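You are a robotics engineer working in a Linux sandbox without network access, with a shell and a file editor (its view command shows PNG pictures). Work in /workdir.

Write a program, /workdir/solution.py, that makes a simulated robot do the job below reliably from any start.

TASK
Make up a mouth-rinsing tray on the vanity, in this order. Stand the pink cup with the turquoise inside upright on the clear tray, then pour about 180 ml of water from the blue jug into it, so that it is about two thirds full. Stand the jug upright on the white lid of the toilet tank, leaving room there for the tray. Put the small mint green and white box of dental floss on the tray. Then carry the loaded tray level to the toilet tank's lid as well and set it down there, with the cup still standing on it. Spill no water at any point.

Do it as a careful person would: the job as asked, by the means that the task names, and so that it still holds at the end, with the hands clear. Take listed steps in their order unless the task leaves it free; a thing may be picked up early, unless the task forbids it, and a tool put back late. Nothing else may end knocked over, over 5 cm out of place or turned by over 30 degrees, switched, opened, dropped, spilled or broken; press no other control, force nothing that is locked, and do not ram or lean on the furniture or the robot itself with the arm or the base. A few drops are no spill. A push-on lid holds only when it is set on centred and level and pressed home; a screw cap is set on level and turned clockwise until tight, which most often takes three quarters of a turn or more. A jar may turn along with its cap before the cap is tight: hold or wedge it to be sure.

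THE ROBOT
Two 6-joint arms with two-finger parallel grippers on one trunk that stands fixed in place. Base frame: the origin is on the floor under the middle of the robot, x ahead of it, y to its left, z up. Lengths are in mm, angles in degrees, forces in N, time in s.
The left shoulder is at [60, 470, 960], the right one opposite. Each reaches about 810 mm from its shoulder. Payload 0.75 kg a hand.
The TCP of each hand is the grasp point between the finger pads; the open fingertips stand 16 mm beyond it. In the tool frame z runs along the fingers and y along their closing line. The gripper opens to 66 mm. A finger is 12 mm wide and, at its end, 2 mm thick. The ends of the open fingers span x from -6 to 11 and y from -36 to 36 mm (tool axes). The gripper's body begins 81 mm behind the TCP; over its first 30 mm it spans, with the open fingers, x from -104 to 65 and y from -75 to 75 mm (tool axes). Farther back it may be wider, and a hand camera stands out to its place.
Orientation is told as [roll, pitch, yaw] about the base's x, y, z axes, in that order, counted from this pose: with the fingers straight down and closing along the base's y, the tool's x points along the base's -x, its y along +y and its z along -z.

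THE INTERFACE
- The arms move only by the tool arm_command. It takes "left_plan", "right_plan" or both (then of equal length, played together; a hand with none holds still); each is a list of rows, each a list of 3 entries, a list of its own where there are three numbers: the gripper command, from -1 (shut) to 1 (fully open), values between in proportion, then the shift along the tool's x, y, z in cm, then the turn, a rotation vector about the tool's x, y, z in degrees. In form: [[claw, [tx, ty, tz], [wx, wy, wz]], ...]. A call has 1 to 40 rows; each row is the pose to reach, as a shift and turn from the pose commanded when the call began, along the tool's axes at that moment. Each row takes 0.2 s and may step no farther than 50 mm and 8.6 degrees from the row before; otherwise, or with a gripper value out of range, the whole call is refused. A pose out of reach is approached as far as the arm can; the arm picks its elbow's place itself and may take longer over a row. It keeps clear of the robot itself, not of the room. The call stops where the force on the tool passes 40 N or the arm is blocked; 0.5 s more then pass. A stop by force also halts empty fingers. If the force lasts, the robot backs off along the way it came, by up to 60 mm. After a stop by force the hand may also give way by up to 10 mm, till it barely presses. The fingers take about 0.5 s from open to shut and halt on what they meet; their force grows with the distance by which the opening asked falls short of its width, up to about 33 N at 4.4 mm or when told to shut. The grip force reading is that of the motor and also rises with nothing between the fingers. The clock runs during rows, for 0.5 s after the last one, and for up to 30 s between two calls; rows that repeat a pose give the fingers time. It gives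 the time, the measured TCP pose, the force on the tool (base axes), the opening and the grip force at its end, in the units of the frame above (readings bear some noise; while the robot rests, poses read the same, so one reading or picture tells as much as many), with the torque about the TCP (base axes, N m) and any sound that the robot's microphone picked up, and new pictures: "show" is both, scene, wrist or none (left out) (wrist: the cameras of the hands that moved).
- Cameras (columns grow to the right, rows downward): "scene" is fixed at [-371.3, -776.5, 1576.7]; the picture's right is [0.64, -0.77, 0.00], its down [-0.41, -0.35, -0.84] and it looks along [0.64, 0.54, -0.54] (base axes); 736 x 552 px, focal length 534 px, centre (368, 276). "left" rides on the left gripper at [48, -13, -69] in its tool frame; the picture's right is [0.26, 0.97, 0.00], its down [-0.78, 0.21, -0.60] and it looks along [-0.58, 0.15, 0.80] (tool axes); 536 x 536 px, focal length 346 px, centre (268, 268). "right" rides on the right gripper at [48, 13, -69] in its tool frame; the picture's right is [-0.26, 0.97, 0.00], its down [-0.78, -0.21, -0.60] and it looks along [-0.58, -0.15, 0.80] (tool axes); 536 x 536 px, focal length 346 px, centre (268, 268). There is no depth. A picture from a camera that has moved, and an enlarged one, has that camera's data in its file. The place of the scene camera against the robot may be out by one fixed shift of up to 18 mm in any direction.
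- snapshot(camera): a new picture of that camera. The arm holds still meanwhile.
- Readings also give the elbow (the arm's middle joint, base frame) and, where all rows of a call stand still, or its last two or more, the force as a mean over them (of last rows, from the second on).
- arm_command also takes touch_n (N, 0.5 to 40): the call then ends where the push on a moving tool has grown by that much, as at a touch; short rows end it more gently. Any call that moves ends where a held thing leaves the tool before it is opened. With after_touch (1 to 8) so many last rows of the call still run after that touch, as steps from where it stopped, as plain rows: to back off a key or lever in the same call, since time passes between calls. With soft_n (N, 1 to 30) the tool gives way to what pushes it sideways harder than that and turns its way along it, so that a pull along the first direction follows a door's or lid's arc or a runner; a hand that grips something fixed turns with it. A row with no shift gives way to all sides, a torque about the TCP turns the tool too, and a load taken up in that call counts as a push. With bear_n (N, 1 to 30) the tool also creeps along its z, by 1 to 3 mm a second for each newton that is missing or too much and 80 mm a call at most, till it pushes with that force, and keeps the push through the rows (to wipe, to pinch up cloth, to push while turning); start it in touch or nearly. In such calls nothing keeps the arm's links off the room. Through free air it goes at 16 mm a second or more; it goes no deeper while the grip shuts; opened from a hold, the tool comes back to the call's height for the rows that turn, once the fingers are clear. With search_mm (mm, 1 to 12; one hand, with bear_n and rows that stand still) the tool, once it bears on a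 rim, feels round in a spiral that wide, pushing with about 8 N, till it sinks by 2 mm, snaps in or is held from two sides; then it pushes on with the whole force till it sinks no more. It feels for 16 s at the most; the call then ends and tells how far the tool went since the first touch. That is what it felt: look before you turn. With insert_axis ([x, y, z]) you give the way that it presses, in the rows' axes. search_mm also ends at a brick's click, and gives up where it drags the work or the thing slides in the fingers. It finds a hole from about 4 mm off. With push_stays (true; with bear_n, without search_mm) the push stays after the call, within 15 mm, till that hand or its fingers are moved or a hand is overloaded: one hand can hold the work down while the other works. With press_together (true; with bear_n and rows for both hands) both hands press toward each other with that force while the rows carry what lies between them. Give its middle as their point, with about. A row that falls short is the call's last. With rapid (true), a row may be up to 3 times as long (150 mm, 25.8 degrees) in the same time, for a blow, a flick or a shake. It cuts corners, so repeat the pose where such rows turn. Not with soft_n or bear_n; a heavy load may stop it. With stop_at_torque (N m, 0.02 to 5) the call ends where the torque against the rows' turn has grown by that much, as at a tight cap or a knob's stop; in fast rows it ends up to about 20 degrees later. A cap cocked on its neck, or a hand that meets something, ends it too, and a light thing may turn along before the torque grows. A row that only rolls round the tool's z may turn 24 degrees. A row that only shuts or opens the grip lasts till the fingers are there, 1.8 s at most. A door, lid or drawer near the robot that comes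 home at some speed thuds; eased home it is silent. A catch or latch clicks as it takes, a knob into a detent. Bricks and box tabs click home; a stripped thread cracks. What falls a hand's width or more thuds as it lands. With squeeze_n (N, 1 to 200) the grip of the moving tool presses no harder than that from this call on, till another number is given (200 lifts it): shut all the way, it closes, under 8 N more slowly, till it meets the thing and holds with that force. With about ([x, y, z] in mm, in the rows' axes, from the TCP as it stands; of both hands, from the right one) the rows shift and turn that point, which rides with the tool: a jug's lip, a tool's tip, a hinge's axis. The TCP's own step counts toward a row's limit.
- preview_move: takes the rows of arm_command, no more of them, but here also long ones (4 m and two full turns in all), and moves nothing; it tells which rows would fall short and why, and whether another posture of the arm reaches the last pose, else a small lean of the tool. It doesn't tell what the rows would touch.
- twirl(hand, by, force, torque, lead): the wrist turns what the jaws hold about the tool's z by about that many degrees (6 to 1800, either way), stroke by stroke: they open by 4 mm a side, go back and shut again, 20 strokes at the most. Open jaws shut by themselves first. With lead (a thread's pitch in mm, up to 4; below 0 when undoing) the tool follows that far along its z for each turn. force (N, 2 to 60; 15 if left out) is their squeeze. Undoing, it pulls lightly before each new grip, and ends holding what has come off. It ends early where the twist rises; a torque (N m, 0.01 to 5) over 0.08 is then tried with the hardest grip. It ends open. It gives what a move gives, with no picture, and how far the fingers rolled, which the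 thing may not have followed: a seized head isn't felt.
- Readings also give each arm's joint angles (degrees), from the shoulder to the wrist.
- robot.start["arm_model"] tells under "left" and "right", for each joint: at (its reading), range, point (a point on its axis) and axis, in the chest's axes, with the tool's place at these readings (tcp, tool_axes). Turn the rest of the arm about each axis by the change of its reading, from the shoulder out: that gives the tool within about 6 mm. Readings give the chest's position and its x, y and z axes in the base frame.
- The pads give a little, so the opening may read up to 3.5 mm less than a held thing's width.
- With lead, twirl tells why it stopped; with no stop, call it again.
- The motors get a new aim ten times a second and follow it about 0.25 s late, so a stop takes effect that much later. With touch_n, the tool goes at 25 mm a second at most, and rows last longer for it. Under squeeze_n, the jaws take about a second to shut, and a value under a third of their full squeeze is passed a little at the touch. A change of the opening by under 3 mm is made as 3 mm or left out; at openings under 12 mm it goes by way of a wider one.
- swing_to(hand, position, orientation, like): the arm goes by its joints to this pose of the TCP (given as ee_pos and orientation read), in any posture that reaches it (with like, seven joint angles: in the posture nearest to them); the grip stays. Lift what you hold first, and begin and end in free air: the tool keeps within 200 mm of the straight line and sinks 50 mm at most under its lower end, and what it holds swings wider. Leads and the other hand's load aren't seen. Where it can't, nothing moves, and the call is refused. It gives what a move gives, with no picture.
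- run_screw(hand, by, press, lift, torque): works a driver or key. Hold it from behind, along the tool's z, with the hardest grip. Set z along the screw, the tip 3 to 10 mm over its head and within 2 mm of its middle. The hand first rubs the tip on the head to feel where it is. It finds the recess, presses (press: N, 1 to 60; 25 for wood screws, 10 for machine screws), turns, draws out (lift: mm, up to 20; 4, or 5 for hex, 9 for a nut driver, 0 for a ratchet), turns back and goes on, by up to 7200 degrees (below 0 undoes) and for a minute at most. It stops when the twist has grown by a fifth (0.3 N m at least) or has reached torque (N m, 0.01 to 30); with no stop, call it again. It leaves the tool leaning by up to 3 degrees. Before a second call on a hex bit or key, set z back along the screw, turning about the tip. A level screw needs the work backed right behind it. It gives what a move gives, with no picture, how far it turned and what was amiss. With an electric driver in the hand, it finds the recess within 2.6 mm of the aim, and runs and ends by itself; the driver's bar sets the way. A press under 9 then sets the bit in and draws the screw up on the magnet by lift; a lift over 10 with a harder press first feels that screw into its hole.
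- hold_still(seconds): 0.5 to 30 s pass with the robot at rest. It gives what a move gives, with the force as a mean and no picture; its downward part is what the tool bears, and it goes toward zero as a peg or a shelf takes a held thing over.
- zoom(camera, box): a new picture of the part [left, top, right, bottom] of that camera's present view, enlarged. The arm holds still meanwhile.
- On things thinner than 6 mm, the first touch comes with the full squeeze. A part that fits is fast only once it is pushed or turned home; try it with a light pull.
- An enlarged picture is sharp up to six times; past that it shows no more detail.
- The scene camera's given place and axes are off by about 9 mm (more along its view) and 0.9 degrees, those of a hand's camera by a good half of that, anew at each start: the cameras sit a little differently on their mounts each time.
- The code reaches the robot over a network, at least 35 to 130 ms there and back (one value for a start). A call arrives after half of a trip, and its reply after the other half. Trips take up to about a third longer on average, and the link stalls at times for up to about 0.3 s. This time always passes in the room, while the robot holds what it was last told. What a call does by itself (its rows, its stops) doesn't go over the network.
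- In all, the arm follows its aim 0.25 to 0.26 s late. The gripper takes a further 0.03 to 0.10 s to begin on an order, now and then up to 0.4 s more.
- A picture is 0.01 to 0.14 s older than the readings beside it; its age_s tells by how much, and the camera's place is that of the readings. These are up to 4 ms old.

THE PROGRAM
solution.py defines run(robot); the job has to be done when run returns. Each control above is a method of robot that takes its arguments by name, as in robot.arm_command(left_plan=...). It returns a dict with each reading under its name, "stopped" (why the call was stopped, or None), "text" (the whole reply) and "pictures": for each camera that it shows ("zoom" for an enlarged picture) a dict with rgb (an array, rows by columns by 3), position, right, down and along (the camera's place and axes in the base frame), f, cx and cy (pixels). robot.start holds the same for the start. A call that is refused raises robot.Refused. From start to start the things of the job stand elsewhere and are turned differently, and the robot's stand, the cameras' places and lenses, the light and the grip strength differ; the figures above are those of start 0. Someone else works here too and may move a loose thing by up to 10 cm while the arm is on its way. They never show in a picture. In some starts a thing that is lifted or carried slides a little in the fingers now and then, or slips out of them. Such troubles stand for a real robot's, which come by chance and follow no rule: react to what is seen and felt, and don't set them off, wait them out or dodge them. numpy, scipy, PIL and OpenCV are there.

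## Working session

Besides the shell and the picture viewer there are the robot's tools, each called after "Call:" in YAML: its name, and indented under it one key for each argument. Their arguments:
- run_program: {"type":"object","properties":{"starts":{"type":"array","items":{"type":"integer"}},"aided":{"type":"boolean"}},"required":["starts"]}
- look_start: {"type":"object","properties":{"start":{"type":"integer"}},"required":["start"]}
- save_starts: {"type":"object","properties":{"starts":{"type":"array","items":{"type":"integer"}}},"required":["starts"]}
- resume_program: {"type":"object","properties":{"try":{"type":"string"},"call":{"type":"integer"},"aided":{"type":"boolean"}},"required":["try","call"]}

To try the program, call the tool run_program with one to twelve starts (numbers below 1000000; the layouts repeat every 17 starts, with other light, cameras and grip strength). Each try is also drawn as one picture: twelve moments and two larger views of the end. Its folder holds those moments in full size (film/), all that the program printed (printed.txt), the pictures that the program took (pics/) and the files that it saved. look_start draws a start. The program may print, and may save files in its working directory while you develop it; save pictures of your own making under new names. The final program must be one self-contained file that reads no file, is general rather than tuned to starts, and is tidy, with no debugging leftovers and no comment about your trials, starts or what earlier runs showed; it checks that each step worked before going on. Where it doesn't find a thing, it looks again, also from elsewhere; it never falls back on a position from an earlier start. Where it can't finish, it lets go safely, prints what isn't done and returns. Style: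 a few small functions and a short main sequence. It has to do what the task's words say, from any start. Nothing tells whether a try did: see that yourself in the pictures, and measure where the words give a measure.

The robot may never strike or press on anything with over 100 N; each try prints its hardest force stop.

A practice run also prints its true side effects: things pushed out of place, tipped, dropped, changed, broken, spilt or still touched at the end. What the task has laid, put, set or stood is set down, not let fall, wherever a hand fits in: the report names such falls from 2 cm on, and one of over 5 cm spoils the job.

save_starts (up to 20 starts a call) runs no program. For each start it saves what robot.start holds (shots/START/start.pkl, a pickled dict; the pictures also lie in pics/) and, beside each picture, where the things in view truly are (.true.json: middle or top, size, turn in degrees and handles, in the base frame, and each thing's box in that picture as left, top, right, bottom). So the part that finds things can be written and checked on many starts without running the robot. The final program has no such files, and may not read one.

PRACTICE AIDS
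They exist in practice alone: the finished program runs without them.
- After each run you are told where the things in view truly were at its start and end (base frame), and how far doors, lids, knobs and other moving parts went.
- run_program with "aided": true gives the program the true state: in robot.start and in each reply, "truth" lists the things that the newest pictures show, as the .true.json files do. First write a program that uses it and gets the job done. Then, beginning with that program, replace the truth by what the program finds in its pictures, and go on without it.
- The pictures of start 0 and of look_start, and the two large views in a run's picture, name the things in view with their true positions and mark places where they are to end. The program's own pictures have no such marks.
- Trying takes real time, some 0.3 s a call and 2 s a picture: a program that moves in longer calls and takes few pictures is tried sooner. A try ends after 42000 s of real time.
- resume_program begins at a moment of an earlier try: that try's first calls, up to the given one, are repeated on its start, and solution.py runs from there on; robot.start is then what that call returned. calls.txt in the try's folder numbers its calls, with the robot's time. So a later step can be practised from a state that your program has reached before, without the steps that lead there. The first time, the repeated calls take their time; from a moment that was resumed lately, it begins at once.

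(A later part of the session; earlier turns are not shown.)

```bash
cd /workdir; cat src/a_geometry.py src/g_pour.py src/h_job.py
```

```text
"""Make up a mouth-rinsing tray: cup on the tray, water in the cup, jug and tray to the toilet tank.

Lengths are in mm, angles in degrees, poses are 4 x 4 matrices. The arms are first calibrated
from their own pictures; from then on every pose is a true pose in the room.
"""
import itertools
from dataclasses import dataclass, replace

import cv2
import numpy as np
from scipy.ndimage import gaussian_filter1d, map_coordinates
from scipy.optimize import brentq, least_squares
from scipy.spatial.distance import cdist
from scipy.spatial.transform import Rotation

X, Y, Z = np.eye(3)


class Trouble(Exception):
    """A step cannot be finished."""


# ---------------------------------------------------------------- geometry

def unit(v):
    return np.asarray(v, float) / np.linalg.norm(v)


def turn(vector):
    return cv2.Rodrigues(np.radians(np.asarray(vector, float)))[0]


def turn_vector(rotation):
    return np.degrees(Rotation.from_matrix(rotation).as_rotvec())


def frame(place=(0, 0, 0), rotation=np.eye(3)):
    pose = np.eye(4)
    pose[:3, :3], pose[:3, 3] = rotation, place
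    return pose


def inverse(pose):
    return frame(-pose[:3, 3] @ pose[:3, :3], pose[:3, :3].T)


def apply(pose, points):
    return np.asarray(points, float) @ pose[:3, :3].T + pose[:3, 3]


def shifted(pose, by):
    return frame(by) @ pose


def raised(pose, by):
    return shifted(pose, by * Z)


def backed(pose, by):
    return pose @ frame([0, 0, -by])


def spun(angle):
    return frame(rotation=turn(angle * Z))


def heading(angle):
    return np.array([np.cos(np.radians(angle)), np.sin(np.radians(angle)), 0.0])


def bearing(v):
    return np.degrees(np.arctan2(v[1], v[0]))


def wrapped(angle, period=360):
    return (angle + period / 2) % period - period / 2


def axes(z, x):
    """The rotation with this z axis and its x axis as near to x as can be."""
    z = unit(z)
    x = unit(x - z * (x @ z))
    return np.c_[x, np.cross(z, x), z]


def tilt(pose):
    return np.degrees(np.arccos(np.clip(pose[2, 2], -1, 1)))


def apart(a, b):
    """Horizontal distance between two poses."""
    return np.linalg.norm(a[:2, 3] - b[:2, 3])


def upright(pose, height):
    """The pose stood straight, with its origin at a height."""
    return frame([*pose[:2, 3], height]) @ spun(bearing(pose[:, 0]))


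def line(a, b, step, swing):
    """Poses after a up to b, no more than step (mm) and swing (degrees) from each other."""
    shift, twist = b[:3, 3] - a[:3, 3], turn_vector(b[:3, :3] @ a[:3, :3].T)
    count = int(max(np.linalg.norm(shift) / step, np.linalg.norm(twist) / swing)) + 1
    return [frame(b[:3, 3] - t * shift, turn(-t * twist) @ b[:3, :3]) for t in np.arange(count)[::-1] / count]
# ---------------------------------------------------------------- pouring

DOSE = 180.0        # ml
HEAD = 6.2          # how far the jug is tipped beyond brimming while the water runs


def pouring(cup, towards, lip, angle, running=0.0):
    """The pose of the jug, tipped by angle towards a bearing over the point of its rim at bearing lip.

    As it tips, the lip comes over the cup's middle and, near the angle running, as low as the jug's wall allows.
    """
    ahead, slope = np.interp(angle, (0, 20, 35), (-52, -20, 5)), np.radians(np.clip(85 - angle, 8, 50))
    height = (CUP.rim + 5) * np.tan(slope) + 7 / np.cos(slope) + np.interp(angle, (0, 35), (26, 0))
    spare = np.interp(running - angle, (6, 24), (0, 16))
    place = cup[:3, 3] + ahead * heading(towards) + (CUP.height + height + spare) * Z
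    return frame(place, turn(towards * Z) @ turn(angle * Y)) @ frame([-JUG.top, 0, -JUG.height]) @ spun(-lip)


def pour_ways(room):
    """Routes of the jug to the cup and through the pour, with the hand across from the lip and the handle aside."""
    steepest = brim_angle(room.water["jug"] + room.water["cup"] - DOSE) + HEAD + 2
    tips = [np.array([pouring(room.at["cup"], towards, 0, angle, steepest) for angle in (0, 20, 40, 58, steepest)])
            for towards in range(-180, 180, 15)]

    def ways(start, grip):
        for lip in bearing(grip[:3, 3]) + np.array([160, 180, 200]):
            if abs(wrapped(lip)) > 45:
                for poses, rise in itertools.product(tips @ spun(-lip), (65, 123, 140)):
                    yield [upright(start, VANITY_TOP + rise), upright(poses[0], VANITY_TOP + rise), *poses]
    return ways


def watch_pour(room, towards, lip):
    """Bring the left camera to where it sees jug and cup, out of the pour's way, and find the cup from there."""
    left, right, cup = room.left, room.right, room.at["cup"]
    jugs = [pouring(cup, towards, lip, angle) for angle in (0, 20, 45, 60, 80)]
    room.reserved = np.vstack([arm_points(right, jug @ right.hold.grip) for jug in jugs]
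                              + [apply(jug, JUG_LOAD.points) for jug in jugs])
    points = np.vstack([apply(cup, CUP.points), apply(jugs[2], JUG.points)])
    views = (survey(left, room, points, 1, (42, 50), (270, 320), towards + np.r_[-90:-44:15, 45:91:15])
             or survey(left, room, points, 1, (35, 42, 50), (270, 320, 370), towards + np.r_[-120:-29:15, 30:121:15]))
    room.reserved = np.zeros((0, 3))
    seen = sight("cup", views, cup, 20)
    if seen is None or apart(seen, cup) > 15:
        raise Trouble("the cup is not where it was seen")
    room.note("cup", seen)


def pour(room, towards, lip):
    """Pour what the cup lacks in one brisk go: a weak stream would cling to the jug and run down its wall."""
    def jugs(tips, running):
        return [pouring(room.at["cup"], towards, lip, angle, running) for angle in tips]

    right, lack = room.right, DOSE - room.water["cup"]
    first, last = brim_angle(room.water["jug"]), brim_angle(room.water["jug"] - lack) + HEAD
    angles = np.unique([0, 10, 20, *(first - np.array([24, 18, 12, 6]))])
    try:
        for stage in (angles[:1], angles[1:-3], angles[-3:-1], angles[-1:], angles[-1:]):
            carry(right, *jugs(stage, first), step=12)
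            view = room.left.look()
            if not (refit(right, view, JUG) and is_there("cup", view, room.at["cup"])):
                raise Trouble("the jug's lip is not to be seen over the cup")
        carry(right, *jugs(angles[-1:], first), step=12)
        right.settle(1.0)
        print('pour', room.water, first, last)
        forth = jugs([first, first + 7, *np.linspace(first + 9, last, round(lack / 17))], first)
        back = jugs(np.arange(last - 8, first - 14, -8), last)
        room.water["cup"] = None
        right.follow([right.joints_for(jug @ right.hold.grip) for jug in forth + back])
    finally:
        if holds(right):
            carry(right, *jugs(angles[angles < tilt(carried_pose(right)) + 1][::-1], last), step=12)
# ---------------------------------------------------------------- the steps of the job

def stands_on(room, name, base, half):
    """Whether a thing was last seen standing within half (x, y) of the middle of another."""
    return name in room.at and base in room.at and (abs((inverse(room.at[base]) @ room.at[name])[:2, 3]) < half).all()


def tray_places(room, places, turns):
    """Poses on the tray's floor, in a frame with y away from the wall that the right hand will take."""
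    tray = room.at["tray"]
    tray = tray if tray[:3, 1] @ (tray[:3, 3] - room.right.shoulder) > 0 else tray @ spun(180)
    return [tray @ frame([x, y, TRAY_FLOOR]) @ spun(angle) for x, y in places for angle in turns]


def tank_places(room, xs, y, turns):
    return [room.at["tank"] @ frame([x, y, 0]) @ spun(angle) for x in xs for angle in turns]


def find_tray(room):
    """Look for the tray and, if it has moved, for what it bore."""
    before, borne = room.at["tray"], [name for name in ("cup", "floss") if stands_on(room, name, "tray", (100, 52))]
    find(room.right, room, "tray")
    if apart(before, room.at["tray"]) > 8:
        for name in borne:
            find(room.right, room, name)


def set_on_tray(room, load, places):
    """Stand a thing on the tray with the left hand. places() tells where, by the tray's newest pose."""
    take(room.left, room, load, ways_to(places()))
    find_tray(room)
    park(room.right, room)
    put(room.left, room, route_for(room.left, room, ways_to(places())))
    find(room.left, room, load.name)


def stand_cup(room):
    set_on_tray(room, CUP_LOAD, lambda: tray_places(room, [(35, 7)], range(0, 360, 20)))
    find_tray(room)


def add_floss(room):
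    set_on_tray(room, FLOSS_LOAD, lambda: tray_places(room, [(-62, 0)], (90, 270, 70, 110, 250, 290)))


def ways_to_tank(room):
    """Routes of the jug to the far end of the tank's lid. They slope down, as the arm reaches farther when low."""
    ways = ways_to(tank_places(room, (-10, -30), -160, range(0, 360, 15)), (65, 123, 135))
    return lambda start, grip: ([up, shifted(over, -110 * X), raised(end, 50), end]
                                for up, over, end in ways(start, grip))


def serving_ways(room):
    """The ways to pour, for those grips that can also stand the jug on the tank afterwards."""
    pours, stows = pour_ways(room), ways_to_tank(room)

    def ways(start, grip):
        ends = np.array([route[-1] for route in stows(start, grip)])
        return pours(start, grip) if room.right.leeway(ends @ grip).max() > 3 else []
    return ways


def ways_across(arm, ends):
    """Routes to one of the ends, just over the vanity, on which the shoulder need not rise."""
    def ways(start, grip):
        for end in ends:
            first, last = arm.joints_for(np.array([start, *elbow_lift(arm, end, grip)]) @ grip)
            if last[1] > first[1] - 0.3 and abs(last - first).max() < 60:
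                yield [*(arm.pose_at(q) @ inverse(grip) for q in np.linspace(first, last, 12)[1:]), end]
    return ways


def is_handy(room, spot):
    """Whether the right hand could take the jug for the pour if it stood at this spot."""
    here = room.at["jug"]
    room.note("jug", spot)
    is_free = room.clearance(apply(spot, JUG_LOAD.points), ("jug", "handle", "tank")) > 12
    found = is_free and plan(room.right, room, JUG_LOAD, serving_ways(room))
    room.note("jug", here)
    return bool(found)


def fetch_jug(room):
    """Stand the jug by the vanity's right edge, within the right hand's reach."""
    for x in range(-230, -139, 15):
        spot = frame(apply(room.at["tank"], [x, 446, VANITY_TOP - TANK_TOP]), room.at["jug"][:3, :3])
        ends = [spot @ spun(angle) for angle in range(-40, 41, 20) if is_handy(room, spot @ spun(angle))]
        for arm in (room.left, room.right):
            if plan(arm, room, FAR_JUG_LOAD, ways_across(arm, ends)):
                take(arm, room, FAR_JUG_LOAD, ways_across(arm, ends))
                return put(arm, room, route_for(arm, room, ways_across(arm, ends)))
    raise Trouble("no way to take the jug")


def fill_cup(room):
    right = room.right
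    if not right.hold:
        room.water["jug"] = water_in(find(right, room, "jug"), JUG, room.at["jug"])
        if room.water["jug"] is None:
            raise Trouble("no water is to be seen in the jug")
        if not plan(right, room, JUG_LOAD, serving_ways(room)):
            return fetch_jug(room)
        take(right, room, JUG_LOAD, serving_ways(room))
        check_grip(right, room, JUG)
    park(room.left, room)
    route = route_for(right, room, pour_ways(room))
    carry(right, *route[1:4])
    towards = bearing(route[-1][:, 2])
    lip, before = towards - bearing(route[3][:, 0]), room.water["cup"]
    watch_pour(room, towards, lip)
    pour(room, towards, lip)
    gauge_cup(room)
    room.water["jug"] -= room.water["cup"] - before


def gauge_cup(room):
    water = water_in([room.left.look()], CUP, room.at["cup"])
    if water is None:
        water = water_in(find(room.left, room, "cup"), CUP, room.at["cup"])
    if water is None:
        raise Trouble("no water is to be seen in the cup")
    print('water', water)
    room.water["cup"] = water


def stow_jug(room):
    take(room.right, room, JUG_LOAD, ways_to_tank(room))
    check_grip(room.right, room, JUG)
    park(room.left, room)
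    put(room.right, room, route_for(room.right, room, ways_to_tank(room)))
    find(room.right, room, "jug")


def carry_tray(room):
    left, right = room.left, room.right
    ways = ways_to(tank_places(room, (-10, -28), 50, (90, 270)), (35,))
    find(right, room, "cup")
    find_tray(room)
    if undone(room)[0][0] is not carry_tray:
        return
    take(right, room, TRAY_LOAD, ways)
    for _ in range(2):
        check_grip(right, room, CUP)
        carry(right, upright(carried_pose(right), VANITY_TOP + 35), step=6)
    park(left, room)
    put(right, room, route_for(right, room, ways))
    for name in ("cup", "floss"):
        find(right, room, name)


STEPS = [       # each step, what is amiss while it is not done, and how that is told
    (get_bearings, "the arms are not calibrated", lambda room: room.calibrated),
    (look_around, "the things are not all found", lambda room: not room.unseen),
    (stand_cup, "the cup is not on the tray", lambda room: stands_on(room, "cup", "tray", (60, 22))),
    (fill_cup, "the cup is not filled", lambda room: (room.water["cup"] or 0) > DOSE - 25),
    (stow_jug, "the jug is not on the tank", lambda room: stands_on(room, "jug", "tank", (60, 200))),
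    (add_floss, "the floss is not on the tray", lambda room: stands_on(room, "floss", "tray", (88, 42))),
    (carry_tray, "the tray is not on the tank", lambda room: stands_on(room, "tray", "tank", (50, 150))),
]


def undone(room):
    return [(step, lack) for step, lack, is_done in STEPS if not is_done(room)]


def let_go(arm, room):
    """Stand what the hand still holds where it was taken from, and leave the hand open."""
    if arm.hold and holds(arm):
        here, origin = carried_pose(arm), arm.hold.origin
        is_far = np.linalg.norm(here[:3, 3] - origin[:3, 3]) > 45
        plans = (plan(arm, room, arm.hold.load, ways_to([origin @ spun(angle)])) for angle in (0, -30, 30, -60, 60))
        found = is_far and next(filter(None, plans), None)
        top = max(here[2, 3], origin[2, 3] + 110 * is_far)
        put(arm, room, found[1] if found else [here, upright(here, top), upright(origin, top), origin])
    elif arm.hold:
        release(arm, room)
    elif arm.opening < OPEN:
        draw_back(arm, min(arm.width() + 16, OPEN))


def recover(room):
    """After a trouble: empty the hands, and look anew at the things."""
    room.reserved = np.zeros((0, 3))
    for arm in (room.right, room.left):
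        let_go(arm, room)
    if room.left.heard_fall or room.right.heard_fall:
        raise Trouble("something has fallen")
    if not room.unseen:
        for name in ("tray", "cup", "floss", "jug"):
            find(room.left if name in ("cup", "floss") and room.at[name][1, 3] > -150 else room.right, room, name)
        if room.water["cup"] is None:
            gauge_cup(room)


def attempt(robot, action, *arguments):
    """Do an action and tell whether it went through."""
    try:
        action(*arguments)
    except (Trouble, robot.Refused) as trouble:
        print(f"Trouble: {trouble}")
        return False
    return True


def run(robot):
    room = Room(robot)
    for _ in range(len(STEPS) + 8):
        if not undone(room) or not any(attempt(robot, step, room) for step in (undone(room)[0][0], recover, recover)):
            break
    for arm in (room.left, room.right):
        attempt(robot, let_go, arm, room)
        attempt(robot, park, arm, room)
    lacks = [lack for _, lack in undone(room)]
    print(f"Not done: {'; '.join(lacks)}." if lacks else f"Done, with {room.water['cup']:.0f} ml in the cup.")
```

```bash
cd /workdir; cat src/c_sight.py src/d_find.py
```

```text
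# ---------------------------------------------------------------- the things

VANITY_TOP = 780.0          # the room's frame is tied to the top of the vanity
VANITY = frame([400, 130, VANITY_TOP])      # about its middle
AROUND = np.array([heading(a) for a in np.arange(0, 360, 5.0)])


def ring(radius, height):
    return radius * AROUND + height * Z


class Vessel:
    """A round, tapering vessel with a rim. Its frame has its origin under the middle of its foot."""

    def __init__(self, name, foot, top, rim, height, bevel, hues, inside):
        self.name, self.foot, self.top, self.rim, self.height, self.hues = name, foot, top, rim, height, hues
        self.inside = inside            # inner radius at the bottom and at the top, and the bottom's height
        self.parts = [np.vstack([ring(foot - bevel, 0), ring(foot, bevel), ring(top, height - 4)]),
                      np.vstack([ring(rim, height - 3), ring(rim, height)])]
        self.points = np.vstack([ring(foot + (rim - foot) * t, height * t)[::4] for t in np.linspace(0, 1, 4)])
        self.flare = np.degrees(np.arctan2(top - foot, height - 4))


CUP = Vessel("cup", 26.8, 37.3, 38.3, 90, 0.1, [(175, 203), (325, 360)], (25.0, 35.8, 3))
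JUG = Vessel("jug", 44.7, 55.6, 59.3, 125, 2.3, [(197, 228)], (42.5, 53.5, 3))
VESSELS = {"cup": CUP, "jug": JUG}
HANDLE = np.array([[r, 0, 117] for r in range(66, 90, 4)] + [[87, 0, z] for z in range(39, 117, 6)], float)


# ---------------------------------------------------------------- seeing

LOOSE = (20, 20, 15, 6, 6, 0.01)            # how far a fit may shift and turn a thing
STANDING = (20, 20, 2, 0.1, 0.1, 0.01)


class View:
    """A picture with its camera's pose and the joint angles that it was taken at."""

    def __init__(self, picture, camera, joints=None):
        self.camera, self.joints, self.focal = camera, joints, picture["f"]
        self.centre = np.array([picture["cx"], picture["cy"]]) - 0.5
        rgb = picture["rgb"].astype(np.float32)
        pale = rgb[(np.ptp(rgb, axis=2) < 0.2 * rgb.max(2)) & (rgb.max(2) > 110)]
        white = np.median(pale, axis=0) if len(pale) > 2000 else np.ones(3, np.float32)
        self.rgb = rgb * (white.mean() / white)
        self.hsv = cv2.cvtColor(cv2.GaussianBlur(self.rgb, (0, 0), 0.7), cv2.COLOR_RGB2HSV)
        self.dark = (self.hsv[..., 2] < 60) & (self.hsv[..., 2] * self.hsv[..., 1] < 16)

    def project(self, points):
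        local = apply(inverse(self.camera), points)
        return self.centre + self.focal * local[..., :2] / np.maximum(local[..., 2:], 1)

    def onto(self, pixels, height):
        """Where the pixels' rays meet a level plane."""
        rays = np.c_[(pixels - self.centre) / self.focal, np.ones(len(pixels))] @ self.camera[:3, :3].T
        return self.camera[:3, 3] + rays * (height - self.camera[2, 3]) / rays[:, 2:]

    def hide(self, points, radius):
        """Leave what shows within a radius of the points out of later fits, as if it were too dark to tell."""
        dark = self.dark.astype(np.uint8)
        for pixel, depth in zip(self.project(points), apply(inverse(self.camera), points)[:, 2].clip(50)):
            cv2.circle(dark, pixel.astype(int), int(radius * self.focal / depth), 1, -1)
        self.dark = dark > 0

    def coloured(self, hues):
        hue, saturation, value = np.moveaxis(self.hsv, 2, 0)
        return np.any([(hue >= a) & (hue <= b) for a, b in hues], axis=0) & (saturation > 0.27) & (value > 30)

    def evidence(self, hues):
        """Per pixel: 1 where it has one of the hues, -1 where it has not, 0 where it is too dark to tell."""
        return np.where(self.coloured(hues), 1.0, np.where(self.dark, 0.0, -1.0))


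def sample(image, pixels, outside=0.0, order=1):
    return map_coordinates(image, [pixels[..., 1], pixels[..., 0]], order=order, cval=outside, output=float)


def outline(view, parts):
    """Points on the silhouette of a union of convex parts, and their outward normals in the picture."""
    hulls, found = [], []
    for corners in parts:
        pixels = view.project(corners)
        order = cv2.convexHull(pixels.astype(np.float32), returnPoints=False)[:, 0]
        order = np.r_[order, order[0]]
        sides = np.diff(pixels[order], axis=0)
        lengths = np.linalg.norm(sides, axis=1) + 1e-9
        hulls.append((corners[order], pixels[order[:-1]], sides[:, ::-1] * [1, -1] / lengths[:, None], lengths))
    for corners, _, normals, lengths in hulls:
        ends = np.r_[0, np.cumsum(lengths)]
        marks = np.linspace(0, ends[-1], int(np.clip(ends[-1] / 4, 24, 300)), endpoint=False)
        points = np.stack([np.interp(marks, ends, c) for c in corners.T], axis=1)
        pixels, free = view.project(points), np.ones(len(marks), bool)
        for other, starts, others_normals, _ in hulls:
            if other is not corners:
                free &= ((pixels[:, None] - starts) * others_normals).sum(2).max(1) > 1
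        found.append((points[free], normals[np.searchsorted(ends, marks, "right") - 1][free]))
    return np.vstack([f[0] for f in found]), np.vstack([f[1] for f in found])


def edges(view, paint, pixels, normals, reach):
    """Where the paint ends along each normal. Returns the offsets, which were found, which could be seen."""
    offsets = np.arange(-reach - 2, reach + 2.1, 0.5)
    probes = pixels[:, None] + normals[:, None] * offsets[:, None]
    fall = -2 * gaussian_filter1d(sample(paint, probes), 1.6, axis=1, order=1)
    rows, best = np.arange(len(pixels)), np.clip(fall.argmax(1), 1, len(offsets) - 2)
    before, peak, after = (fall[rows, best + k] for k in (-1, 0, 1))
    at = offsets[best] + 0.25 * (before - after) / np.minimum(before - 2 * peak + after, -1e-6)
    hidden = sample(view.dark, probes, outside=1, order=0) > 0
    seen = ~(hidden & ((abs(offsets) <= 2) | (abs(offsets - at[:, None]) <= 2.5))).any(1)
    return at, seen & (peak > 5) & (abs(at) < reach), seen


def fit_outline(view, paint, parts, pose, slack, reaches=(14, 10, 6, 4, 3, 3)):
    """Fit a pose to a silhouette. slack: how far it may shift and turn along its own axes.

    Returns the pose, the information matrix of those six freedoms and the share of the outline that fits.
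    """
    start, prior, moved = pose, np.diag(1 / np.square(slack)), np.zeros(6)
    for reach in reaches:
        points, normals = outline(view, [apply(pose, part) for part in parts])
        pixels = view.project(points)
        at, found, seen = edges(view, paint, pixels, normals, reach)
        local = apply(inverse(pose), points)
        nudges = [frame(0.01 * d[:3], turn(0.01 * d[3:])) for d in np.eye(6)]
        slopes = np.stack([((view.project(apply(pose @ n, local)) - pixels) * normals).sum(1) for n in nudges], 1) * 100
        step = np.zeros(6)
        for _ in range(6):
            weights = found / (1 + ((at - slopes @ step) / (reach / 5)) ** 2) / (reach / 3) ** 2
            information = slopes.T @ (slopes * weights[:, None]) + prior
            step = np.linalg.solve(information, slopes.T @ (weights * at) - prior @ moved)
        moved += step
        pose = start @ frame(moved[:3], turn(moved[3:]))
    fitting = found & (abs(at - slopes @ step) < 1)
    return pose, information, fitting.sum() / max(seen.sum(), np.clip(0.35 * len(seen), 20, 50))


def vessel_paint(view, vessel):
    red, green, blue = np.moveaxis(view.rgb, 2, 0)
    return np.maximum(blue - red, 0) if vessel is JUG else abs(green - red)


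def best_place(view, evidence, parts, places):
    """The one of the places where the shape has its colour just inside its silhouette and not outside."""
    best, best_score = None, 0.15
    mouth = parts[-1][::9] * [0.8, 0.8, 1]
    for cell in np.unique(places // 100, axis=0):
        near = places[(places // 100 == cell).all(1)]
        near = near[sample(evidence, view.project(near[:, None] + mouth), order=0).mean(1) > 0]
        if len(near) == 0 or apply(inverse(view.camera), near.mean(0) + mouth.mean(0))[2] < 90:
            continue
        points, normals = outline(view, [part + near.mean(0) for part in parts])
        pixels = view.project(points[::3] + (near - near.mean(0))[:, None])
        inner, outer = (sample(evidence, pixels + k * normals[::3], order=0) for k in (-5, 5))
        scores = np.minimum(inner, -outer).mean(1) + 0.2 * inner.mean(1)
        if scores.max() > best_score:
            best, best_score = near[scores.argmax()], scores.max()
    return best


def sight_vessel(view, vessel, near=VANITY, span=370, slack=LOOSE):
    """The pose and information matrix of a vessel that stands within span of the pose near, or None."""
    steps = np.arange(-span, span + 1, min(5, span / 10))
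    places = near[:3, 3] + np.array([[x, y, 0] for x in steps for y in steps])
    for place in (best_place(view, view.evidence(vessel.hues), vessel.parts, places), near[:3, 3]):
        if place is not None:
            pose, information, share = fit_outline(view, vessel_paint(view, vessel), vessel.parts, frame(place), slack)
            if share > 0.6:
                return pose, information
    return None


# ---------------------------------------------------------------- calibration

FINGER_CORNERS = np.array([[7.5, -33.7, 17.2], [7.5, 33.7, 17.2]])    # of the open fingers, in the tool's frame


def finger_corners(arm, views):
    """The pixels of the two fingers' corners, from what stays dark in all views."""
    dark = (np.max([v.rgb.max(2) for v in views], axis=0) < 110).astype(np.uint8)
    labels = cv2.connectedComponents(dark)[1]
    ways = [(0.3, -0.95), (-0.68, -0.73)] if arm.side == "right" else [(0.68, -0.73), (-0.3, -0.95)]
    corners = []
    for border, way in zip((labels[240:400, 0], labels[240:400, -1]), ways):
        rows, columns = np.nonzero(labels == np.bincount(border[border > 0], minlength=1).argmax())
        pixels = np.c_[columns, rows]
        corners.append(pixels[(pixels @ way).argmax()])
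    return np.array(corners, float)


def calibrate(arms, views):
    """Fit the arms' errors to their views of the standing cup and jug. Returns the typical misfit."""
    sightings = []
    for (k, arm), (j, vessel) in itertools.product(enumerate(arms), enumerate((CUP, JUG))):
        for view in views[arm.side]:
            if found := sight_vessel(view, vessel):
                spread = np.linalg.inv(found[1])[:5, :5] + np.diag([0.3, 0.3, 0.3, 0.1, 0.1]) ** 2
                sightings.append((k, j, view.joints, inverse(view.camera) @ found[0], found[0][:2, 3],
                                  np.linalg.cholesky(np.linalg.inv(spread)).T))
    if any(sum(s[:2] == key for s in sightings) < 2 for key in itertools.product((0, 1), (0, 1))):
        return np.inf
    corners = [finger_corners(arm, views[arm.side]) for arm in arms]
    lens = views["left"][0]

    def misfits(values):
        places, errors = values[:4].reshape(2, 2), values[4:].reshape(2, -1)
        rows = []
        for k, j, joints, seen, _, weight in sightings:
            back = inverse(arms[k].pose_at(joints, errors[k]) @ arms[k].lens(errors[k]) @ seen)
            rows.append(weight @ np.r_[apply(back, [*places[j], VANITY_TOP]), np.degrees([-back[1, 2], back[0, 2]])])
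        for arm, error, pixels in zip(arms, errors, corners):
            expected = lens.project(apply(lens.camera @ inverse(arm.lens(error)), FINGER_CORNERS))
            rows += [(expected - pixels).ravel() / 1.5, error / ERROR_SIZE]
        return np.concatenate(rows)

    places = [np.median([s[4] for s in sightings if s[1] == j], axis=0) for j in (0, 1)]
    values = np.concatenate(places + [arm.errors for arm in arms])
    for loss in ("soft_l1", "cauchy"):
        values = least_squares(misfits, values, loss=loss, f_scale=2.5, max_nfev=30).x
    for arm, errors in zip(arms, values[4:].reshape(2, -1)):
        arm.errors = errors
        for view in views[arm.side]:
            view.camera = arm.pose_at(view.joints) @ arm.lens()
    return np.percentile(np.linalg.norm(misfits(values)[:5 * len(sightings)].reshape(-1, 5), axis=1), 85)
# ---------------------------------------------------------------- telling where things stand

TRAY_SIZE, TRAY_FLOOR = np.array([200.0, 105, 28]), 4.0
TANK_SIZE, TANK_TOP = np.array([222.0, 520]), 720.0
FLOSS_SIZE = np.array([42.0, 18, 48])
MINT = [(140, 174)]


def slab(length, width, corner, low, high):
    """Corner points of a box whose upright edges are rounded."""
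    flat = corner * AROUND[1::3] + np.sign(AROUND[1::3]) * [length / 2 - corner, width / 2 - corner, 0]
    return np.vstack([flat + low * Z, flat + high * Z])


FLOSS_LID = np.vstack([slab(31 + 2 * out, 7 + 2 * out, out, 41.3 - up, 42.7 + up)
                       for out, up in 5.25 * AROUND[0:19:6, :2]])


def grid(length, width, height):
    steps = np.linspace(-0.5, 0.5, 7)
    return np.array([[x * length, y * width, height] for x in steps for y in steps])


def from_above(view, image, middle, span, scale):
    """An image laid out on the level plane through middle, scale mm to the cell, x across and y down."""
    steps = scale * np.arange(-round(span / scale), round(span / scale) + 1)
    points = middle + steps[None, :, None] * X + steps[:, None, None] * Y
    return sample(image, view.project(points)).astype(np.float32)


def edge_fields(view, layer, middle, span, scale):
    """Seen from above: which way lines run (as a doubled angle), and which way the layer's image rises."""
    fine = from_above(view, view.hsv[..., 2], middle, span, scale / 2)
    down, across = np.gradient(cv2.GaussianBlur(fine, (0, 0), 0.7) - cv2.GaussianBlur(fine, (0, 0), 3))
    moments = np.dstack([across ** 2 - down ** 2, 2 * across * down, across ** 2 + down ** 2])
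    moments = cv2.GaussianBlur(moments, (0, 0), 2)
    lines = (moments[..., :2] / (moments[..., 2:] + 0.12))[::2, ::2]
    image, usable = (from_above(view, a, middle, span, scale) for a in layer(view))
    slopes = 4 * np.dstack(np.gradient(cv2.GaussianBlur(image, (0, 0), 1.4))[::-1])
    weights = cv2.erode(usable, np.ones((7, 7))) / np.hypot(np.linalg.norm(slopes, axis=2), 1)
    return np.dstack([lines, slopes * weights[..., None]])


def find_rectangle(views, layer, middle, span, size, yaws, scale):
    """The level rectangle within span of middle that has a line along each side, and stands out inside of these.

    layer: gives an image of a view in which it stands out, and the part to go by. Returns a pose and a score.
    """
    reach = scale * round((span + np.hypot(*size) / 2) / scale + 8)
    fields = [edge_fields(view, layer, middle, reach, scale) for view in views]
    count, best = len(fields[0]), (-np.inf,)
    half = np.round(np.asarray(size) / 2 / scale).astype(int)
    within = np.hypot(*(np.mgrid[:count, :count] - count // 2)) * scale <= span
    for yaw in yaws:
        spin, total = cv2.getRotationMatrix2D((count // 2, count // 2), yaw, 1), 1.0 * within
        turned = np.array([cv2.warpAffine(field, spin, (count, count)) for field in fields])
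        for k in range(4):
            out, twice = (heading(n * (yaw + 90 * k))[:2].astype(np.float32) for n in (1, 2))
            edge = (np.maximum(turned[..., :2] @ twice, 0) ** 2 * (0.15 - turned[..., 2:] @ out)).mean(0)
            side = cv2.blur(np.rot90(edge, k).copy(), (1, int(0.8 * half[1 - k % 2]) * 2 + 1))
            total *= (np.rot90(np.roll(side, -half[k % 2], 1), -k).clip(0) + 0.01) ** 0.25
        row, column = np.unravel_index(total.argmax(), total.shape)
        if total[row, column] > best[0]:
            offset = (np.array([column, row, count // 2]) - count // 2) * scale
            best = total[row, column], frame(middle, turn(yaw * Z)) @ frame(offset)
    return best[1], best[0]


def tint_layer(view):
    """How greenish the pale parts of a view are: the clear tray shows by its tint."""
    tint = np.log(view.rgb[..., 1].clip(20) / view.rgb[..., 0].clip(20)).clip(-0.1, 0.1)
    return tint / 0.015, (view.hsv[..., 2] > 100) & (view.hsv[..., 1] < 0.25)


def bright_layer(view):
    fingers = cv2.morphologyEx(view.dark.astype(np.uint8), cv2.MORPH_OPEN, np.ones((9, 9)))
    return np.log(view.hsv[..., 2].clip(20)) / 0.1, 1 - fingers


def sight_tray(views, near, span):
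    """The pose of the tray, or None: the better of two close fits, at its last pose and at a coarse search's best."""
    def search(pose, reach, turns, scale):
        return find_rectangle(views, tint_layer, pose[:3, 3], reach, TRAY_SIZE[:2], bearing(pose[:, 0]) + turns, scale)

    last = raised(near, TRAY_SIZE[2])
    rough, _ = search(last, span, np.arange(-90, 90, 2), 2.0)
    rim, score = max((search(pose, 6, np.linspace(-2, 2, 11), 0.8) for pose in (last, rough)), key=lambda fit: fit[1])
    print('tray score', score)
    return raised(rim, -TRAY_SIZE[2]) if score > (0.08 if apart(rough, last) < 7 else 0.15) else None


def sight_tank(views, near, span):
    edge, score = find_rectangle(views, bright_layer, near[:3, 3] - 5 * Z, span, TANK_SIZE, range(-10, 11), 2.5)
    print('tank score', score)
    return raised(edge, 5) if score > 0.2 else None


def sight_floss(view, near, span):
    """The pose of the foot of the standing floss box, by its mint green lid, or None."""
    paint = np.maximum(view.rgb[..., 1] - view.rgb[..., 0], 0)
    count, labels, stats, _ = cv2.connectedComponentsWithStats(view.coloured(MINT).astype(np.uint8))
    for label in sorted(range(1, count), key=lambda k: -stats[k, cv2.CC_STAT_AREA])[:8]:
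        points = view.onto(np.argwhere(labels == label)[:, ::-1], near[2, 3] + FLOSS_SIZE[2] - 4)[:, :2]
        if len(points) < 80 or np.linalg.norm(points.mean(0) - near[:2, 3]) > span + 10:
            continue
        spread, ways = np.linalg.eigh(np.cov(points.T))
        if 8 ** 2 < spread[1] < 18 ** 2:
            guess = frame([*points.mean(0), near[2, 3]], turn(bearing(ways[:, 1]) * Z))
            pose, _, share = fit_outline(view, paint, [FLOSS_LID], guess, (8, 8, 2, 0.1, 0.1, 20), (8, 6, 4, 3, 3))
            if share > 0.7:
                return pose
    return None


def handle_bearing(views, jug):
    """Which way the standing jug's handle points."""
    bearings = np.arange(-180, 180, 2.0)
    points = np.array([HANDLE @ turn(b * Z).T for b in bearings]) + jug[:3, 3]
    votes = 0
    for view in views:
        evidence = view.evidence(JUG.hues)
        body = view.project(apply(jug, np.vstack(JUG.parts))).astype(np.int32)
        cv2.fillConvexPoly(evidence, cv2.convexHull(body), 0)
        votes += sample(evidence, view.project(points)).mean(1)
    return bearings[gaussian_filter1d(votes, 1, mode="wrap").argmax()]


def sight(name, views, near, span):
    """The pose of a thing that stands within span of the pose near, or None."""
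    if name in ("tray", "tank"):
        return (sight_tray if name == "tray" else sight_tank)(views, near, span)
    if name == "floss":
        poses = [pose for view in views if (pose := sight_floss(view, near, span)) is not None]
    else:
        poses = [found[0] for view in views if (found := sight_vessel(view, VESSELS[name], near, span, STANDING))]
    if not poses:
        return None
    place = frame([*np.median(poses, axis=0)[:2, 3], near[2, 3]])
    yaw = bearing(near[:, 0])
    if name == "floss":
        yaw += wrapped(bearing(poses[-1][:, 0]) - yaw, 180)
    elif name == "jug" and len(views) > 1:
        yaw = handle_bearing(views, place)
    return place @ spun(yaw)


def is_there(name, view, pose):
    """Whether a close view has a thing's colour inside its outline at a pose and not outside, as far as it shows."""
    parts, hues = ([FLOSS_LID], MINT) if name == "floss" else (VESSELS[name].parts, VESSELS[name].hues)
    points, normals = outline(view, [apply(pose, part) for part in parts])
    margins = 7 * view.focal * normals / apply(inverse(view.camera), points)[:, 2:].clip(50)
    evidence = np.where(view.coloured(np.add(hues, (-12, 12))), 1.0, -1.0 * (view.hsv[..., 2] > 120))
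    inner, outer = (sample(evidence, view.project(points) + k * margins, order=0) for k in (-1, 1))
    print('there', name, round(np.minimum(inner, -outer.clip(-1, 0.4)).mean(), 2))
    return np.minimum(inner, -outer.clip(-1, 0.4)).mean() > -0.005


# ---------------------------------------------------------------- measuring water

def bore(vessel, height):
    bottom, top, floor = vessel.inside
    return np.interp(height, (floor, vessel.height), (bottom, top))


def volume(vessel, level):
    """The water (ml) in an upright vessel that is filled to a level."""
    heights = np.linspace(vessel.inside[2], level, 100)
    return np.pi * np.mean(bore(vessel, heights) ** 2) * np.ptp(heights) / 1000


def capacity(angle):
    """The water (ml) that the jug keeps when it is tipped by an angle."""
    heights = np.linspace(JUG.inside[2], JUG.height, 100)
    radii = bore(JUG, heights)
    chord = np.clip((radii[-1] - (JUG.height - heights) / np.tan(np.radians(angle))) / radii, -1, 1)
    return np.mean(radii ** 2 * (np.arccos(chord) - chord * np.sqrt(1 - chord ** 2))) * np.ptp(heights) / 1000


def brim_angle(water):
    """How far the jug is tipped when this much water just reaches its lip."""
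    return brentq(lambda angle: capacity(angle) - np.clip(water, 1, 850), 1, 89)


def water_line(view, vessel, pose):
    """The height at which the far inner wall of a vessel turns grey, or None if it shows no such line."""
    heights = np.arange(vessel.height - 6, 20, -0.25)
    wall = bore(vessel, heights)[:, None, None] * AROUND + heights[:, None, None] * Z
    eye = apply(inverse(pose), view.camera[:3, 3])
    mouth = wall + (eye - wall) * (vessel.height - wall[..., 2:]) / (eye[2] - wall[..., 2:])
    open_to_view = np.linalg.norm(mouth[..., :2], axis=2) < vessel.inside[1] - 3
    grey = (view.rgb[..., 0] + 3) / (view.rgb.max(2) + 10)
    steps = 10 * gaussian_filter1d(sample(grey, view.project(apply(pose, wall))), 4, axis=0, order=1)
    scores = (steps.clip(-0.15, 0.15) * open_to_view).sum(1) / np.maximum(open_to_view.sum(1), 14)
    print('level', vessel.name, heights[scores.argmax()], scores.max().round(3), np.sort(scores[abs(heights - heights[scores.argmax()]) > 4])[-1].round(3))
    return heights[scores.argmax()] if scores.max() > 0.06 else None


def water_in(views, vessel, near):
    """The water (ml) in a standing vessel, or None."""
    lines = [water_line(view, vessel, found[0]) for view in views if (found := sight_vessel(view, vessel, near, 20))]
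    lines = [height for height in lines if height is not None]
    return volume(vessel, np.median(lines)) if lines else None
```

```bash
cd /workdir; cat dev/mm.py dev/audit.py; ls runs/049_start7022/pics | grep png | sed -n '25,70p' | tr '\n' ' '; sed -n '125,185p' runs/049_start7022/calls.txt | cut -c1-170
```

```text
import sys,cv2,numpy as np,glob
cols,sc=int(sys.argv[1]),float(sys.argv[2]); ims=[]
for s in sys.argv[3:]:
    run,cs=s.split(':')
    for c in cs.split(','):
        for f in glob.glob(f'/workdir/runs/{run}/pics/{int(c):03d}_*.png'):
            im=cv2.imread(f)[:536,:536].copy(); cv2.putText(im,f'{run[4:]} {c}',(10,28),0,.8,(0,0,255),2); ims.append(im)
while len(ims)%cols: ims.append(0*ims[0])
M=np.vstack([np.hstack(ims[k:k+cols]) for k in range(0,len(ims),cols)])
cv2.imwrite('/workdir/pics/m.png',cv2.resize(M,None,fx=sc,fy=sc,interpolation=cv2.INTER_AREA))
from frompics import *
import io,contextlib
np.set_printoptions(precision=1)
DENSE=np.vstack([ring(44.7+10.9*h/121,h) for h in range(0,122,3)]+[ring(59.3,123)])
def one(run):
    with contextlib.redirect_stdout(io.StringIO()): room,V=load(run)
    N=sorted(V); out=[run]
    # runs of left pictures from one pose
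    for k,g in itertools.groupby(N,lambda n:tuple(V[n].camera[:3,3].round(-1)) if V[n].side=='left' else n):
        g=list(g)
        if len(g)<5: continue
        c=sight('cup',[V[g[0]]],raised(VANITY,4),370); c1=sight('cup',[V[g[-1]]],c,30)
        out.append(f"{g} cup {c[:2,3]} shift {None if c1 is None else (c1-c)[:2,3]} ml {water_in([V[g[-1]]],CUP,c)}")
    ends=[V[n] for n in N[-4:]]; c=sight('cup',ends,frame([670,-450,724]),150)
    out.append('end ml '+str(np.array([water_in([v],CUP,c) or 0 for v in ends])))
    return ' | '.join(out)
if __name__=='__main__':
    from multiprocessing import Pool
    for r in Pool(2).imap(one,sys.argv[1:]): print(r)
069_left.png 073_left.png 079_right.png 082_right.png 100_left.png 103_left.png 106_right.png 110_right.png 112_right.png 116_right.png 118_right.png 122_right.png 125_right.png 131_left.png 138_left.png 143_left.png 145_left.png 147_left.png 149_left.png 151_left.png 153_left.png 159_left.png 163_left.png 165_left.png 167_left.png 169_left.png 172_left.png 174_left.png 178_left.png 183_left.png 185_left.png 187_left.png 189_left.png 191_left.png 193_left.png 200_left.png 202_left.png 218_right.png 221_right.png 224_right.png 227_left.png 230_left.png 236_right.png 239_right.png 256_left.png 259_left.png 125 375.6 s arm_command
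126 376.3 s arm_command
127 380.5 s arm_command
128 385.3 s arm_command
129 385.3 s snapshot
130 389.4 s arm_command
131 390.6 s arm_command
132 395.0 s arm_command
133 395.1 s snapshot
134 395.9 s arm_command
135 396.0 s snapshot
136 401.1 s arm_command
137 401.1 s snapshot
138 404.2 s arm_command
139 404.3 s snapshot
140 407.1 s arm_command
141 407.1 s snapshot
142 409.3 s arm_command
143 409.4 s snapshot
144 410.5 s arm_command
145 412.9 s arm_command
146 418.2 s arm_command
147 418.2 s snapshot
148 422.3 s arm_command
149 425.7 s arm_command
150 430.4 s arm_command
151 430.4 s snapshot
152 431.3 s arm_command
153 431.3 s snapshot
154 436.3 s arm_command
155 436.3 s snapshot
156 439.3 s arm_command
157 439.4 s snapshot
158 441.9 s arm_command
159 442.0 s snapshot
160 443.4 s arm_command
161 443.4 s snapshot
162 444.7 s arm_command
163 445.4 s arm_command
164 446.2 s arm_command
165 448.7 s arm_command
166 454.4 s arm_command
167 454.6 s snapshot
168 457.0 s arm_command
169 457.1 s snapshot
170 462.1 s arm_command
171 470.7 s arm_command
172 473.1 s arm_command
173 475.2 s arm_command
174 476.8 s arm_command
175 478.1 s arm_command
176 479.3 s arm_command
177 480.6 s arm_command
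178 481.8 s arm_command
179 482.6 s arm_command
180 484.4 s arm_command
181 487.0 s arm_command
182 488.7 s arm_command
183 491.8 s arm_command
184 491.8 s snapshot
185 500.5 s arm_command
```

```bash
cd /workdir; python3 dev/mm.py 4 0.8 049_start7022:153,159,163,172,174,178,183,191,193,200,202,236; cat src/f_grip.py
```

```text
# ---------------------------------------------------------------- gripping and carrying

STANDOFF = 70.0     # how far back from a grip the hand stops to look


def wall_grips(place, flare, pitches, depth):
    """Ways to pinch a wall that faces +x and leans out by flare, at a place that lies depth under its rim.

    The hand is pitched along the wall, with the middle of the fingers' touch at that place.
    """
    out, up = turn(flare * Y) @ X, turn(flare * Y) @ Z
    for pitch, flip in itertools.product(sorted({*pitches, *np.negative(pitches)}), (1, -1)):
        down = -turn(pitch * out) @ up
        rotation = axes(down, flip * np.cross(out, down))
        middle = 2.5 * rotation[1, 0] + np.clip(17 * down[1], -4.5, 4.5) + 0.9 * depth * down[1] / down[2]
        yield frame(place - middle * Y, rotation)


def rim_grips(vessel, radius, depth, pitches, step):
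    grips = list(wall_grips(np.array([radius, 0, vessel.height - depth]), vessel.flare, pitches, depth))
    return [spun(around) @ grip for around in range(0, 360, step) for grip in grips]


def plain_lift(arm, pose, grip, count):
    return [raised(pose, 40)]


def elbow_lift(arm, pose, grip, count=1):
    """Lift by the elbow: with the full jug far out, the shoulder has only the strength to hold it."""
    return [arm.bent(arm.joints_for(pose @ grip), 0, -7) @ inverse(grip)]


def hoist(arm, pose, grip, count):
    """Lift by the elbow, swing the load in round the wrist so that the shoulder can rise, and swing it back.

    The elbow goes on rising, so that its friction keeps in step with the shoulder's, and the arm slews off the basket.
    """
    q = arm.joints_for(pose @ grip)
    swing = wrapped(arm.sign * q[0] - bearing(pose[:3, 3] - apply(pose @ grip, -200 * Z))) - 108
    stops = [(0, -8, 0, 0), (0, -9, swing, 6), (-7, -10, swing, 6), (min(26 - q[1], -12), -11, 0, 6)]
    return [arm.bent(q, *row) @ inverse(grip) for a, b in zip(stops, stops[1:]) for row in np.linspace(a, b, count)]


@dataclass
class Load:
    """How a thing is carried."""
    name: str
    grips: list             # the hand's possible poses in the thing's frame
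    opening: float
    squeeze: float
    widths: tuple           # what the fingers' opening may read while they hold it
    points: np.ndarray
    along: tuple = ()       # what goes with it
    deeper: float = 0.0     # how far the fingers go on from the grip, to end on the thing's floor
    slide: float = 0.0      # how far up from the grip they may be seen to have slid
    lift: callable = plain_lift     # gives its poses on the way up, count of them to each stretch


@dataclass
class Hold:
    """A load in a hand."""
    load: Load
    grip: np.ndarray        # the hand's pose in the load's frame
    origin: np.ndarray      # where the load was taken from
    parts: dict             # the poses, in the load's frame, of all that is carried


CUP_LOAD = Load("cup", rim_grips(CUP, 35, 6, (0, 15, 30), 20), 26, 20, (0.8, 12), CUP.points)
JUG_LOAD = Load("jug", rim_grips(JUG, 49.5, 19, (25, 30, 35), 10), 36, 200, (1.5, 14),
                np.vstack([JUG.points, ring(JUG.foot, -15)[::4], HANDLE[::3] + 8 * X]),
                ("handle",), slide=12, lift=hoist)
FAR_JUG_LOAD = replace(JUG_LOAD, lift=elbow_lift)
FLOSS_LOAD = Load("floss", [spun(90) @ grip for grip in wall_grips(32 * Z, 0, (0, 15, 30, 45), 0)],
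                  40, 15, (12, 24), slab(*FLOSS_SIZE[:2], 4, 0, FLOSS_SIZE[2])[::2])
TRAY_LOAD = Load("tray", [spun(around) @ grip for around in (90, 270) for along in (-6, 0, 6)
                          for grip in wall_grips(np.array([50, along, 26]), 10, (10, 15, 25, 35), 0)],
                 18, 200, (0.8, 8), grid(*TRAY_SIZE), ("cup", "floss"), deeper=6, slide=-2)


def comfort(arm, room, load, grip, route):
    """The least that is to spare with the load along a route: degrees of a joint, or mm from other things.

    Only a tipped load may come close over the cup; an upright one passes beside it or well above.
    """
    hands, carried = route @ grip, (load.name, *load.along)
    if abs(np.diff(arm.joints_for(hands), axis=0)).max() > 180:
        return -np.inf
    low = np.vstack([apply(raised(pose, -12), load.points) for pose in route if tilt(pose) < 5])
    return min(arm.leeway(hands).min(),
               room.clearance(np.vstack([hand_points(pose, load.opening / 2) for pose in hands]), carried),
               room.clearance(np.vstack([apply(pose, load.points) for pose in route]), (*carried, "tank", "cup")),
               room.clearance(low, (*carried, *(room.at.keys() - {"cup"}))))


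def in_steps(poses):
    return np.array([poses[0]] + [p for a, b in zip(poses, poses[1:]) for p in line(a, b, 25, 8)])


def open_grips(arm, room, load):
    """The grips that the hand can get to on the standing load, each with the route of its lift."""
    start = room.at[load.name]
    poses = start @ np.array(load.grips)
    for k in np.flatnonzero(np.minimum(arm.leeway(poses), arm.leeway(backed(poses, STANDOFF))) > 0):
        points = [hand_points(backed(poses[k], by), opening) for by, opening in
                  ((0, load.opening), (25, load.opening), (STANDOFF, OPEN))]
        if room.clearance(np.vstack(points), [load.name]) > 2:
            yield load.grips[k], [start, *load.lift(arm, start, load.grips[k], 5)]


def carried_pose(arm):
    return arm.goal_pose() @ inverse(arm.hold.grip)


def plan(arm, room, load, ways):
    """The most comfortable grip and route, or None. ways(start, grip) gives the routes to choose from.

    Steep grips are preferred, and routes that do not end with the arm stretched.
    """
    def merit(spare):
        return np.where(spare > (-4 if arm.hold else 0), np.minimum(spare, 16) + liking, -np.inf)

    starts = [(arm.hold.grip, [carried_pose(arm)])] if arm.hold else open_grips(arm, room, load)
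    options = [(grip, np.array([*rise, *route])) for grip, rise in starts for route in ways(rise[-1], grip)]
    if not options:
        return None
    hands = np.array([route @ grip for grip, route in options])
    strain = np.maximum(STRETCHED + 4 - arm.joints_for(hands[:, -1])[:, 2], 0)
    liking = 0.3 * np.array([tilt(grip) for grip, _ in options]) - 0.4 * strain
    leeways = arm.leeway(np.vstack(hands)).reshape(len(options), -1)
    hopes, best, best_merit = merit(leeways.min(1)), None, -np.inf
    for k in np.argsort(-hopes - leeways[:, -1] / 10):
        grip, route = options[k]
        if hopes[k] > best_merit + 1 and merit(comfort(arm, room, load, grip, route))[k] > best_merit + 1:
            if (value := merit(comfort(arm, room, load, grip, in_steps(route)))[k]) > best_merit:
                best, best_merit = options[k], value
    return best


def route_for(arm, room, ways):
    if found := plan(arm, room, arm.hold.load, ways):
        return found[1]
    raise Trouble(f"no way to carry the {arm.hold.load.name}")


def ways_to(ends, rises=(50, 135)):
    """Routes that go up, across at one height above the vanity, and down to one of the ends."""
    return lambda start, grip: ([upright(start, VANITY_TOP + rise), upright(end, VANITY_TOP + rise), end]
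                                for rise in rises for end in ends)


def holds(arm):
    return arm.hold.load.widths[0] < arm.width() < arm.hold.load.widths[1]


def carry(arm, *poses, step=15):
    """Take the load along straight lines through the poses."""
    arm.move(*(np.array(poses) @ arm.hold.grip), step=step, swing=step / 5)
    arm.learn()
    if not holds(arm):
        raise Trouble(f"the {arm.hold.load.name} is not in the fingers")


def approach(arm, room, load, grip):
    """Bring the fingertips right up to a thing, looking twice whether it is still in its place. Returns its pose."""
    mark = "cup" if load.name == "tray" else load.name        # from close by the tray is told by the cup on it
    travel(arm, room, backed(room.at[load.name] @ grip, STANDOFF))
    arm.learn()
    seen = sight(mark, [arm.look()], room.at[mark], 20)
    print('approach', load.name, 180 - tilt(grip), None if seen is None else (seen[:3, 3] - room.at[mark][:3, 3]).round(1))
    if seen is not None and apart(seen, room.at[mark]) < 12:
        start, top = seen @ inverse(room.at[mark]) @ room.at[load.name], load.points[:, 2].max() + 3
        arm.grip(load.opening)
        arm.move(backed(start @ grip, (hand_points(grip, load.opening)[:, 2].min() - top) / grip[2, 2]), step=12)
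        arm.learn()
        if is_there(mark, arm.look(), seen):
            return start
    raise Trouble(f"the {load.name} is not where it was seen")


def take(arm, room, load, ways):
    """Grip a thing so that one of the ways is open to it, and lift it. Does nothing if it is held already."""
    if arm.hold:
        return
    park(room.other(arm), room)
    if not (found := plan(arm, room, load, ways)):
        raise Trouble(f"no way to take the {load.name}")
    grip, start = found[0], approach(arm, room, load, found[0])
    arm.move(start @ grip, step=8)
    arm.settle()
    if load.deeper:
        arm.grip(load.widths[1])
        arm.move(backed(start @ grip, -load.deeper), step=4)
        grip = inverse(start) @ arm.pose()
    arm.grip(0, load.squeeze)
    print('width', arm.width())
    back = inverse(room.at[load.name])
    arm.hold = Hold(load, grip, start, {name: back @ room.at.pop(name) for name in (load.name, *load.along)})
    lift(arm, room)


def lift(arm, room):
    """Lift the load a little, make sure that it has come along, and lift on."""
    hold, grip = arm.hold, arm.hold.grip
    first, *rest = hold.load.lift(arm, hold.origin, grip, 30)
    carry(arm, first, step=8)
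    if hold.load.name == "jug":     # its rim may catch on the fingertips, so that the opening alone does not tell
        check_grip(arm, room, JUG)
        park(room.other(arm), room)
        hold.grip = grip            # the arm keeps to the way that it has the strength for
    if rest:
        carry(arm, *rest)


def draw_back(arm, opening):
    arm.grip(opening)
    arm.move(backed(arm.goal_pose(), STANDOFF), step=12)
    arm.grip(OPEN)


def release(arm, room):
    """Open the fingers, draw them back and note where the load was left."""
    hold, arm.hold = arm.hold, None
    left_at = arm.pose() @ inverse(hold.grip)
    base = VANITY_TOP if left_at[2, 3] > VANITY_TOP - 30 else TANK_TOP
    for name, part in hold.parts.items():
        room.at[name] = upright(left_at, base) @ part
    draw_back(arm, hold.load.opening)


def put(arm, room, route):
    """Carry the load along a route, lower it at the end until it stands, and let go."""
    carry(arm, *route[1:-1])
    for height in np.minimum((24, 13), route[-2][2, 3] - route[-1][2, 3]):
        carry(arm, raised(route[-1], height), step=8)
    for depth in range(-6, 40, 4):
        arm.move(raised(route[-1], -depth) @ arm.hold.grip, step=6)
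        print('lower', depth, arm.miss().round(1))
        if arm.miss()[2] > 7:
            arm.relax()
            return release(arm, room)
    raise Trouble(f"nothing to stand the {arm.hold.load.name} on")


def refit(arm, view, vessel):
    """Correct the grip by where a view shows a vessel that the arm carries. Tells whether it did.

    The farther a fit lies from where the vessel was believed to be, the better it has to match.
    """
    hand, part, paint = arm.pose(), arm.hold.parts[vessel.name], vessel_paint(view, vessel)
    believed = hand @ inverse(arm.hold.grip) @ part
    if vessel is JUG:
        view.hide(apply(believed, HANDLE), 14)
    swings = [frame(), *(frame(rotation=turn(by * way)) for way in (X, Y) for by in (-15, -7, 7, 15))]
    fits = [fit_outline(view, paint, vessel.parts, raised(hand @ swing @ inverse(hand) @ believed, -slide), LOOSE)
            for swing in swings for slide in (0, 14, 28, 42)]
    pose, _, share = max(fits, key=lambda fit: fit[2] - 0.002 * np.linalg.norm((fit[0] - believed)[:3, 3]))
    print('refit', vessel.name, np.sort([f[2] for f in fits])[::-1][:18:4].round(2), 'tilt', round(tilt(pose), 1), 'was', round(tilt(hand @ inverse(arm.hold.grip) @ part), 1), (pose - hand @ inverse(arm.hold.grip) @ part)[:3, 3].round(1), 'w', arm.width())
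    if share < 0.55:
        return False
    arm.hold.grip = part @ inverse(frame(pose[:3, 3], axes(pose[:3, 2], believed[:3, 0]))) @ hand
    print('slid', (arm.hold.grip[2, 3] - arm.hold.load.grips[0][2, 3]).round(1))
    if arm.hold.grip[2, 3] > arm.hold.load.grips[0][2, 3] + arm.hold.load.slide:
        raise Trouble(f"the {arm.hold.load.name} has slid to the fingers' ends")
    return True


def check_grip(arm, room, vessel):
    """Look with the other hand at how a carried vessel hangs, and correct the grip by it."""
    for elevations in ((20, 35, 45), (10, 55)):
        points = apply(carried_pose(arm) @ arm.hold.parts[vessel.name], vessel.points)
        if any(refit(arm, view, vessel) for view in survey(room.other(arm), room, points, 1, elevations, (260, 320))):
            return
    raise Trouble(f"the carried {vessel.name} is not to be seen")
```

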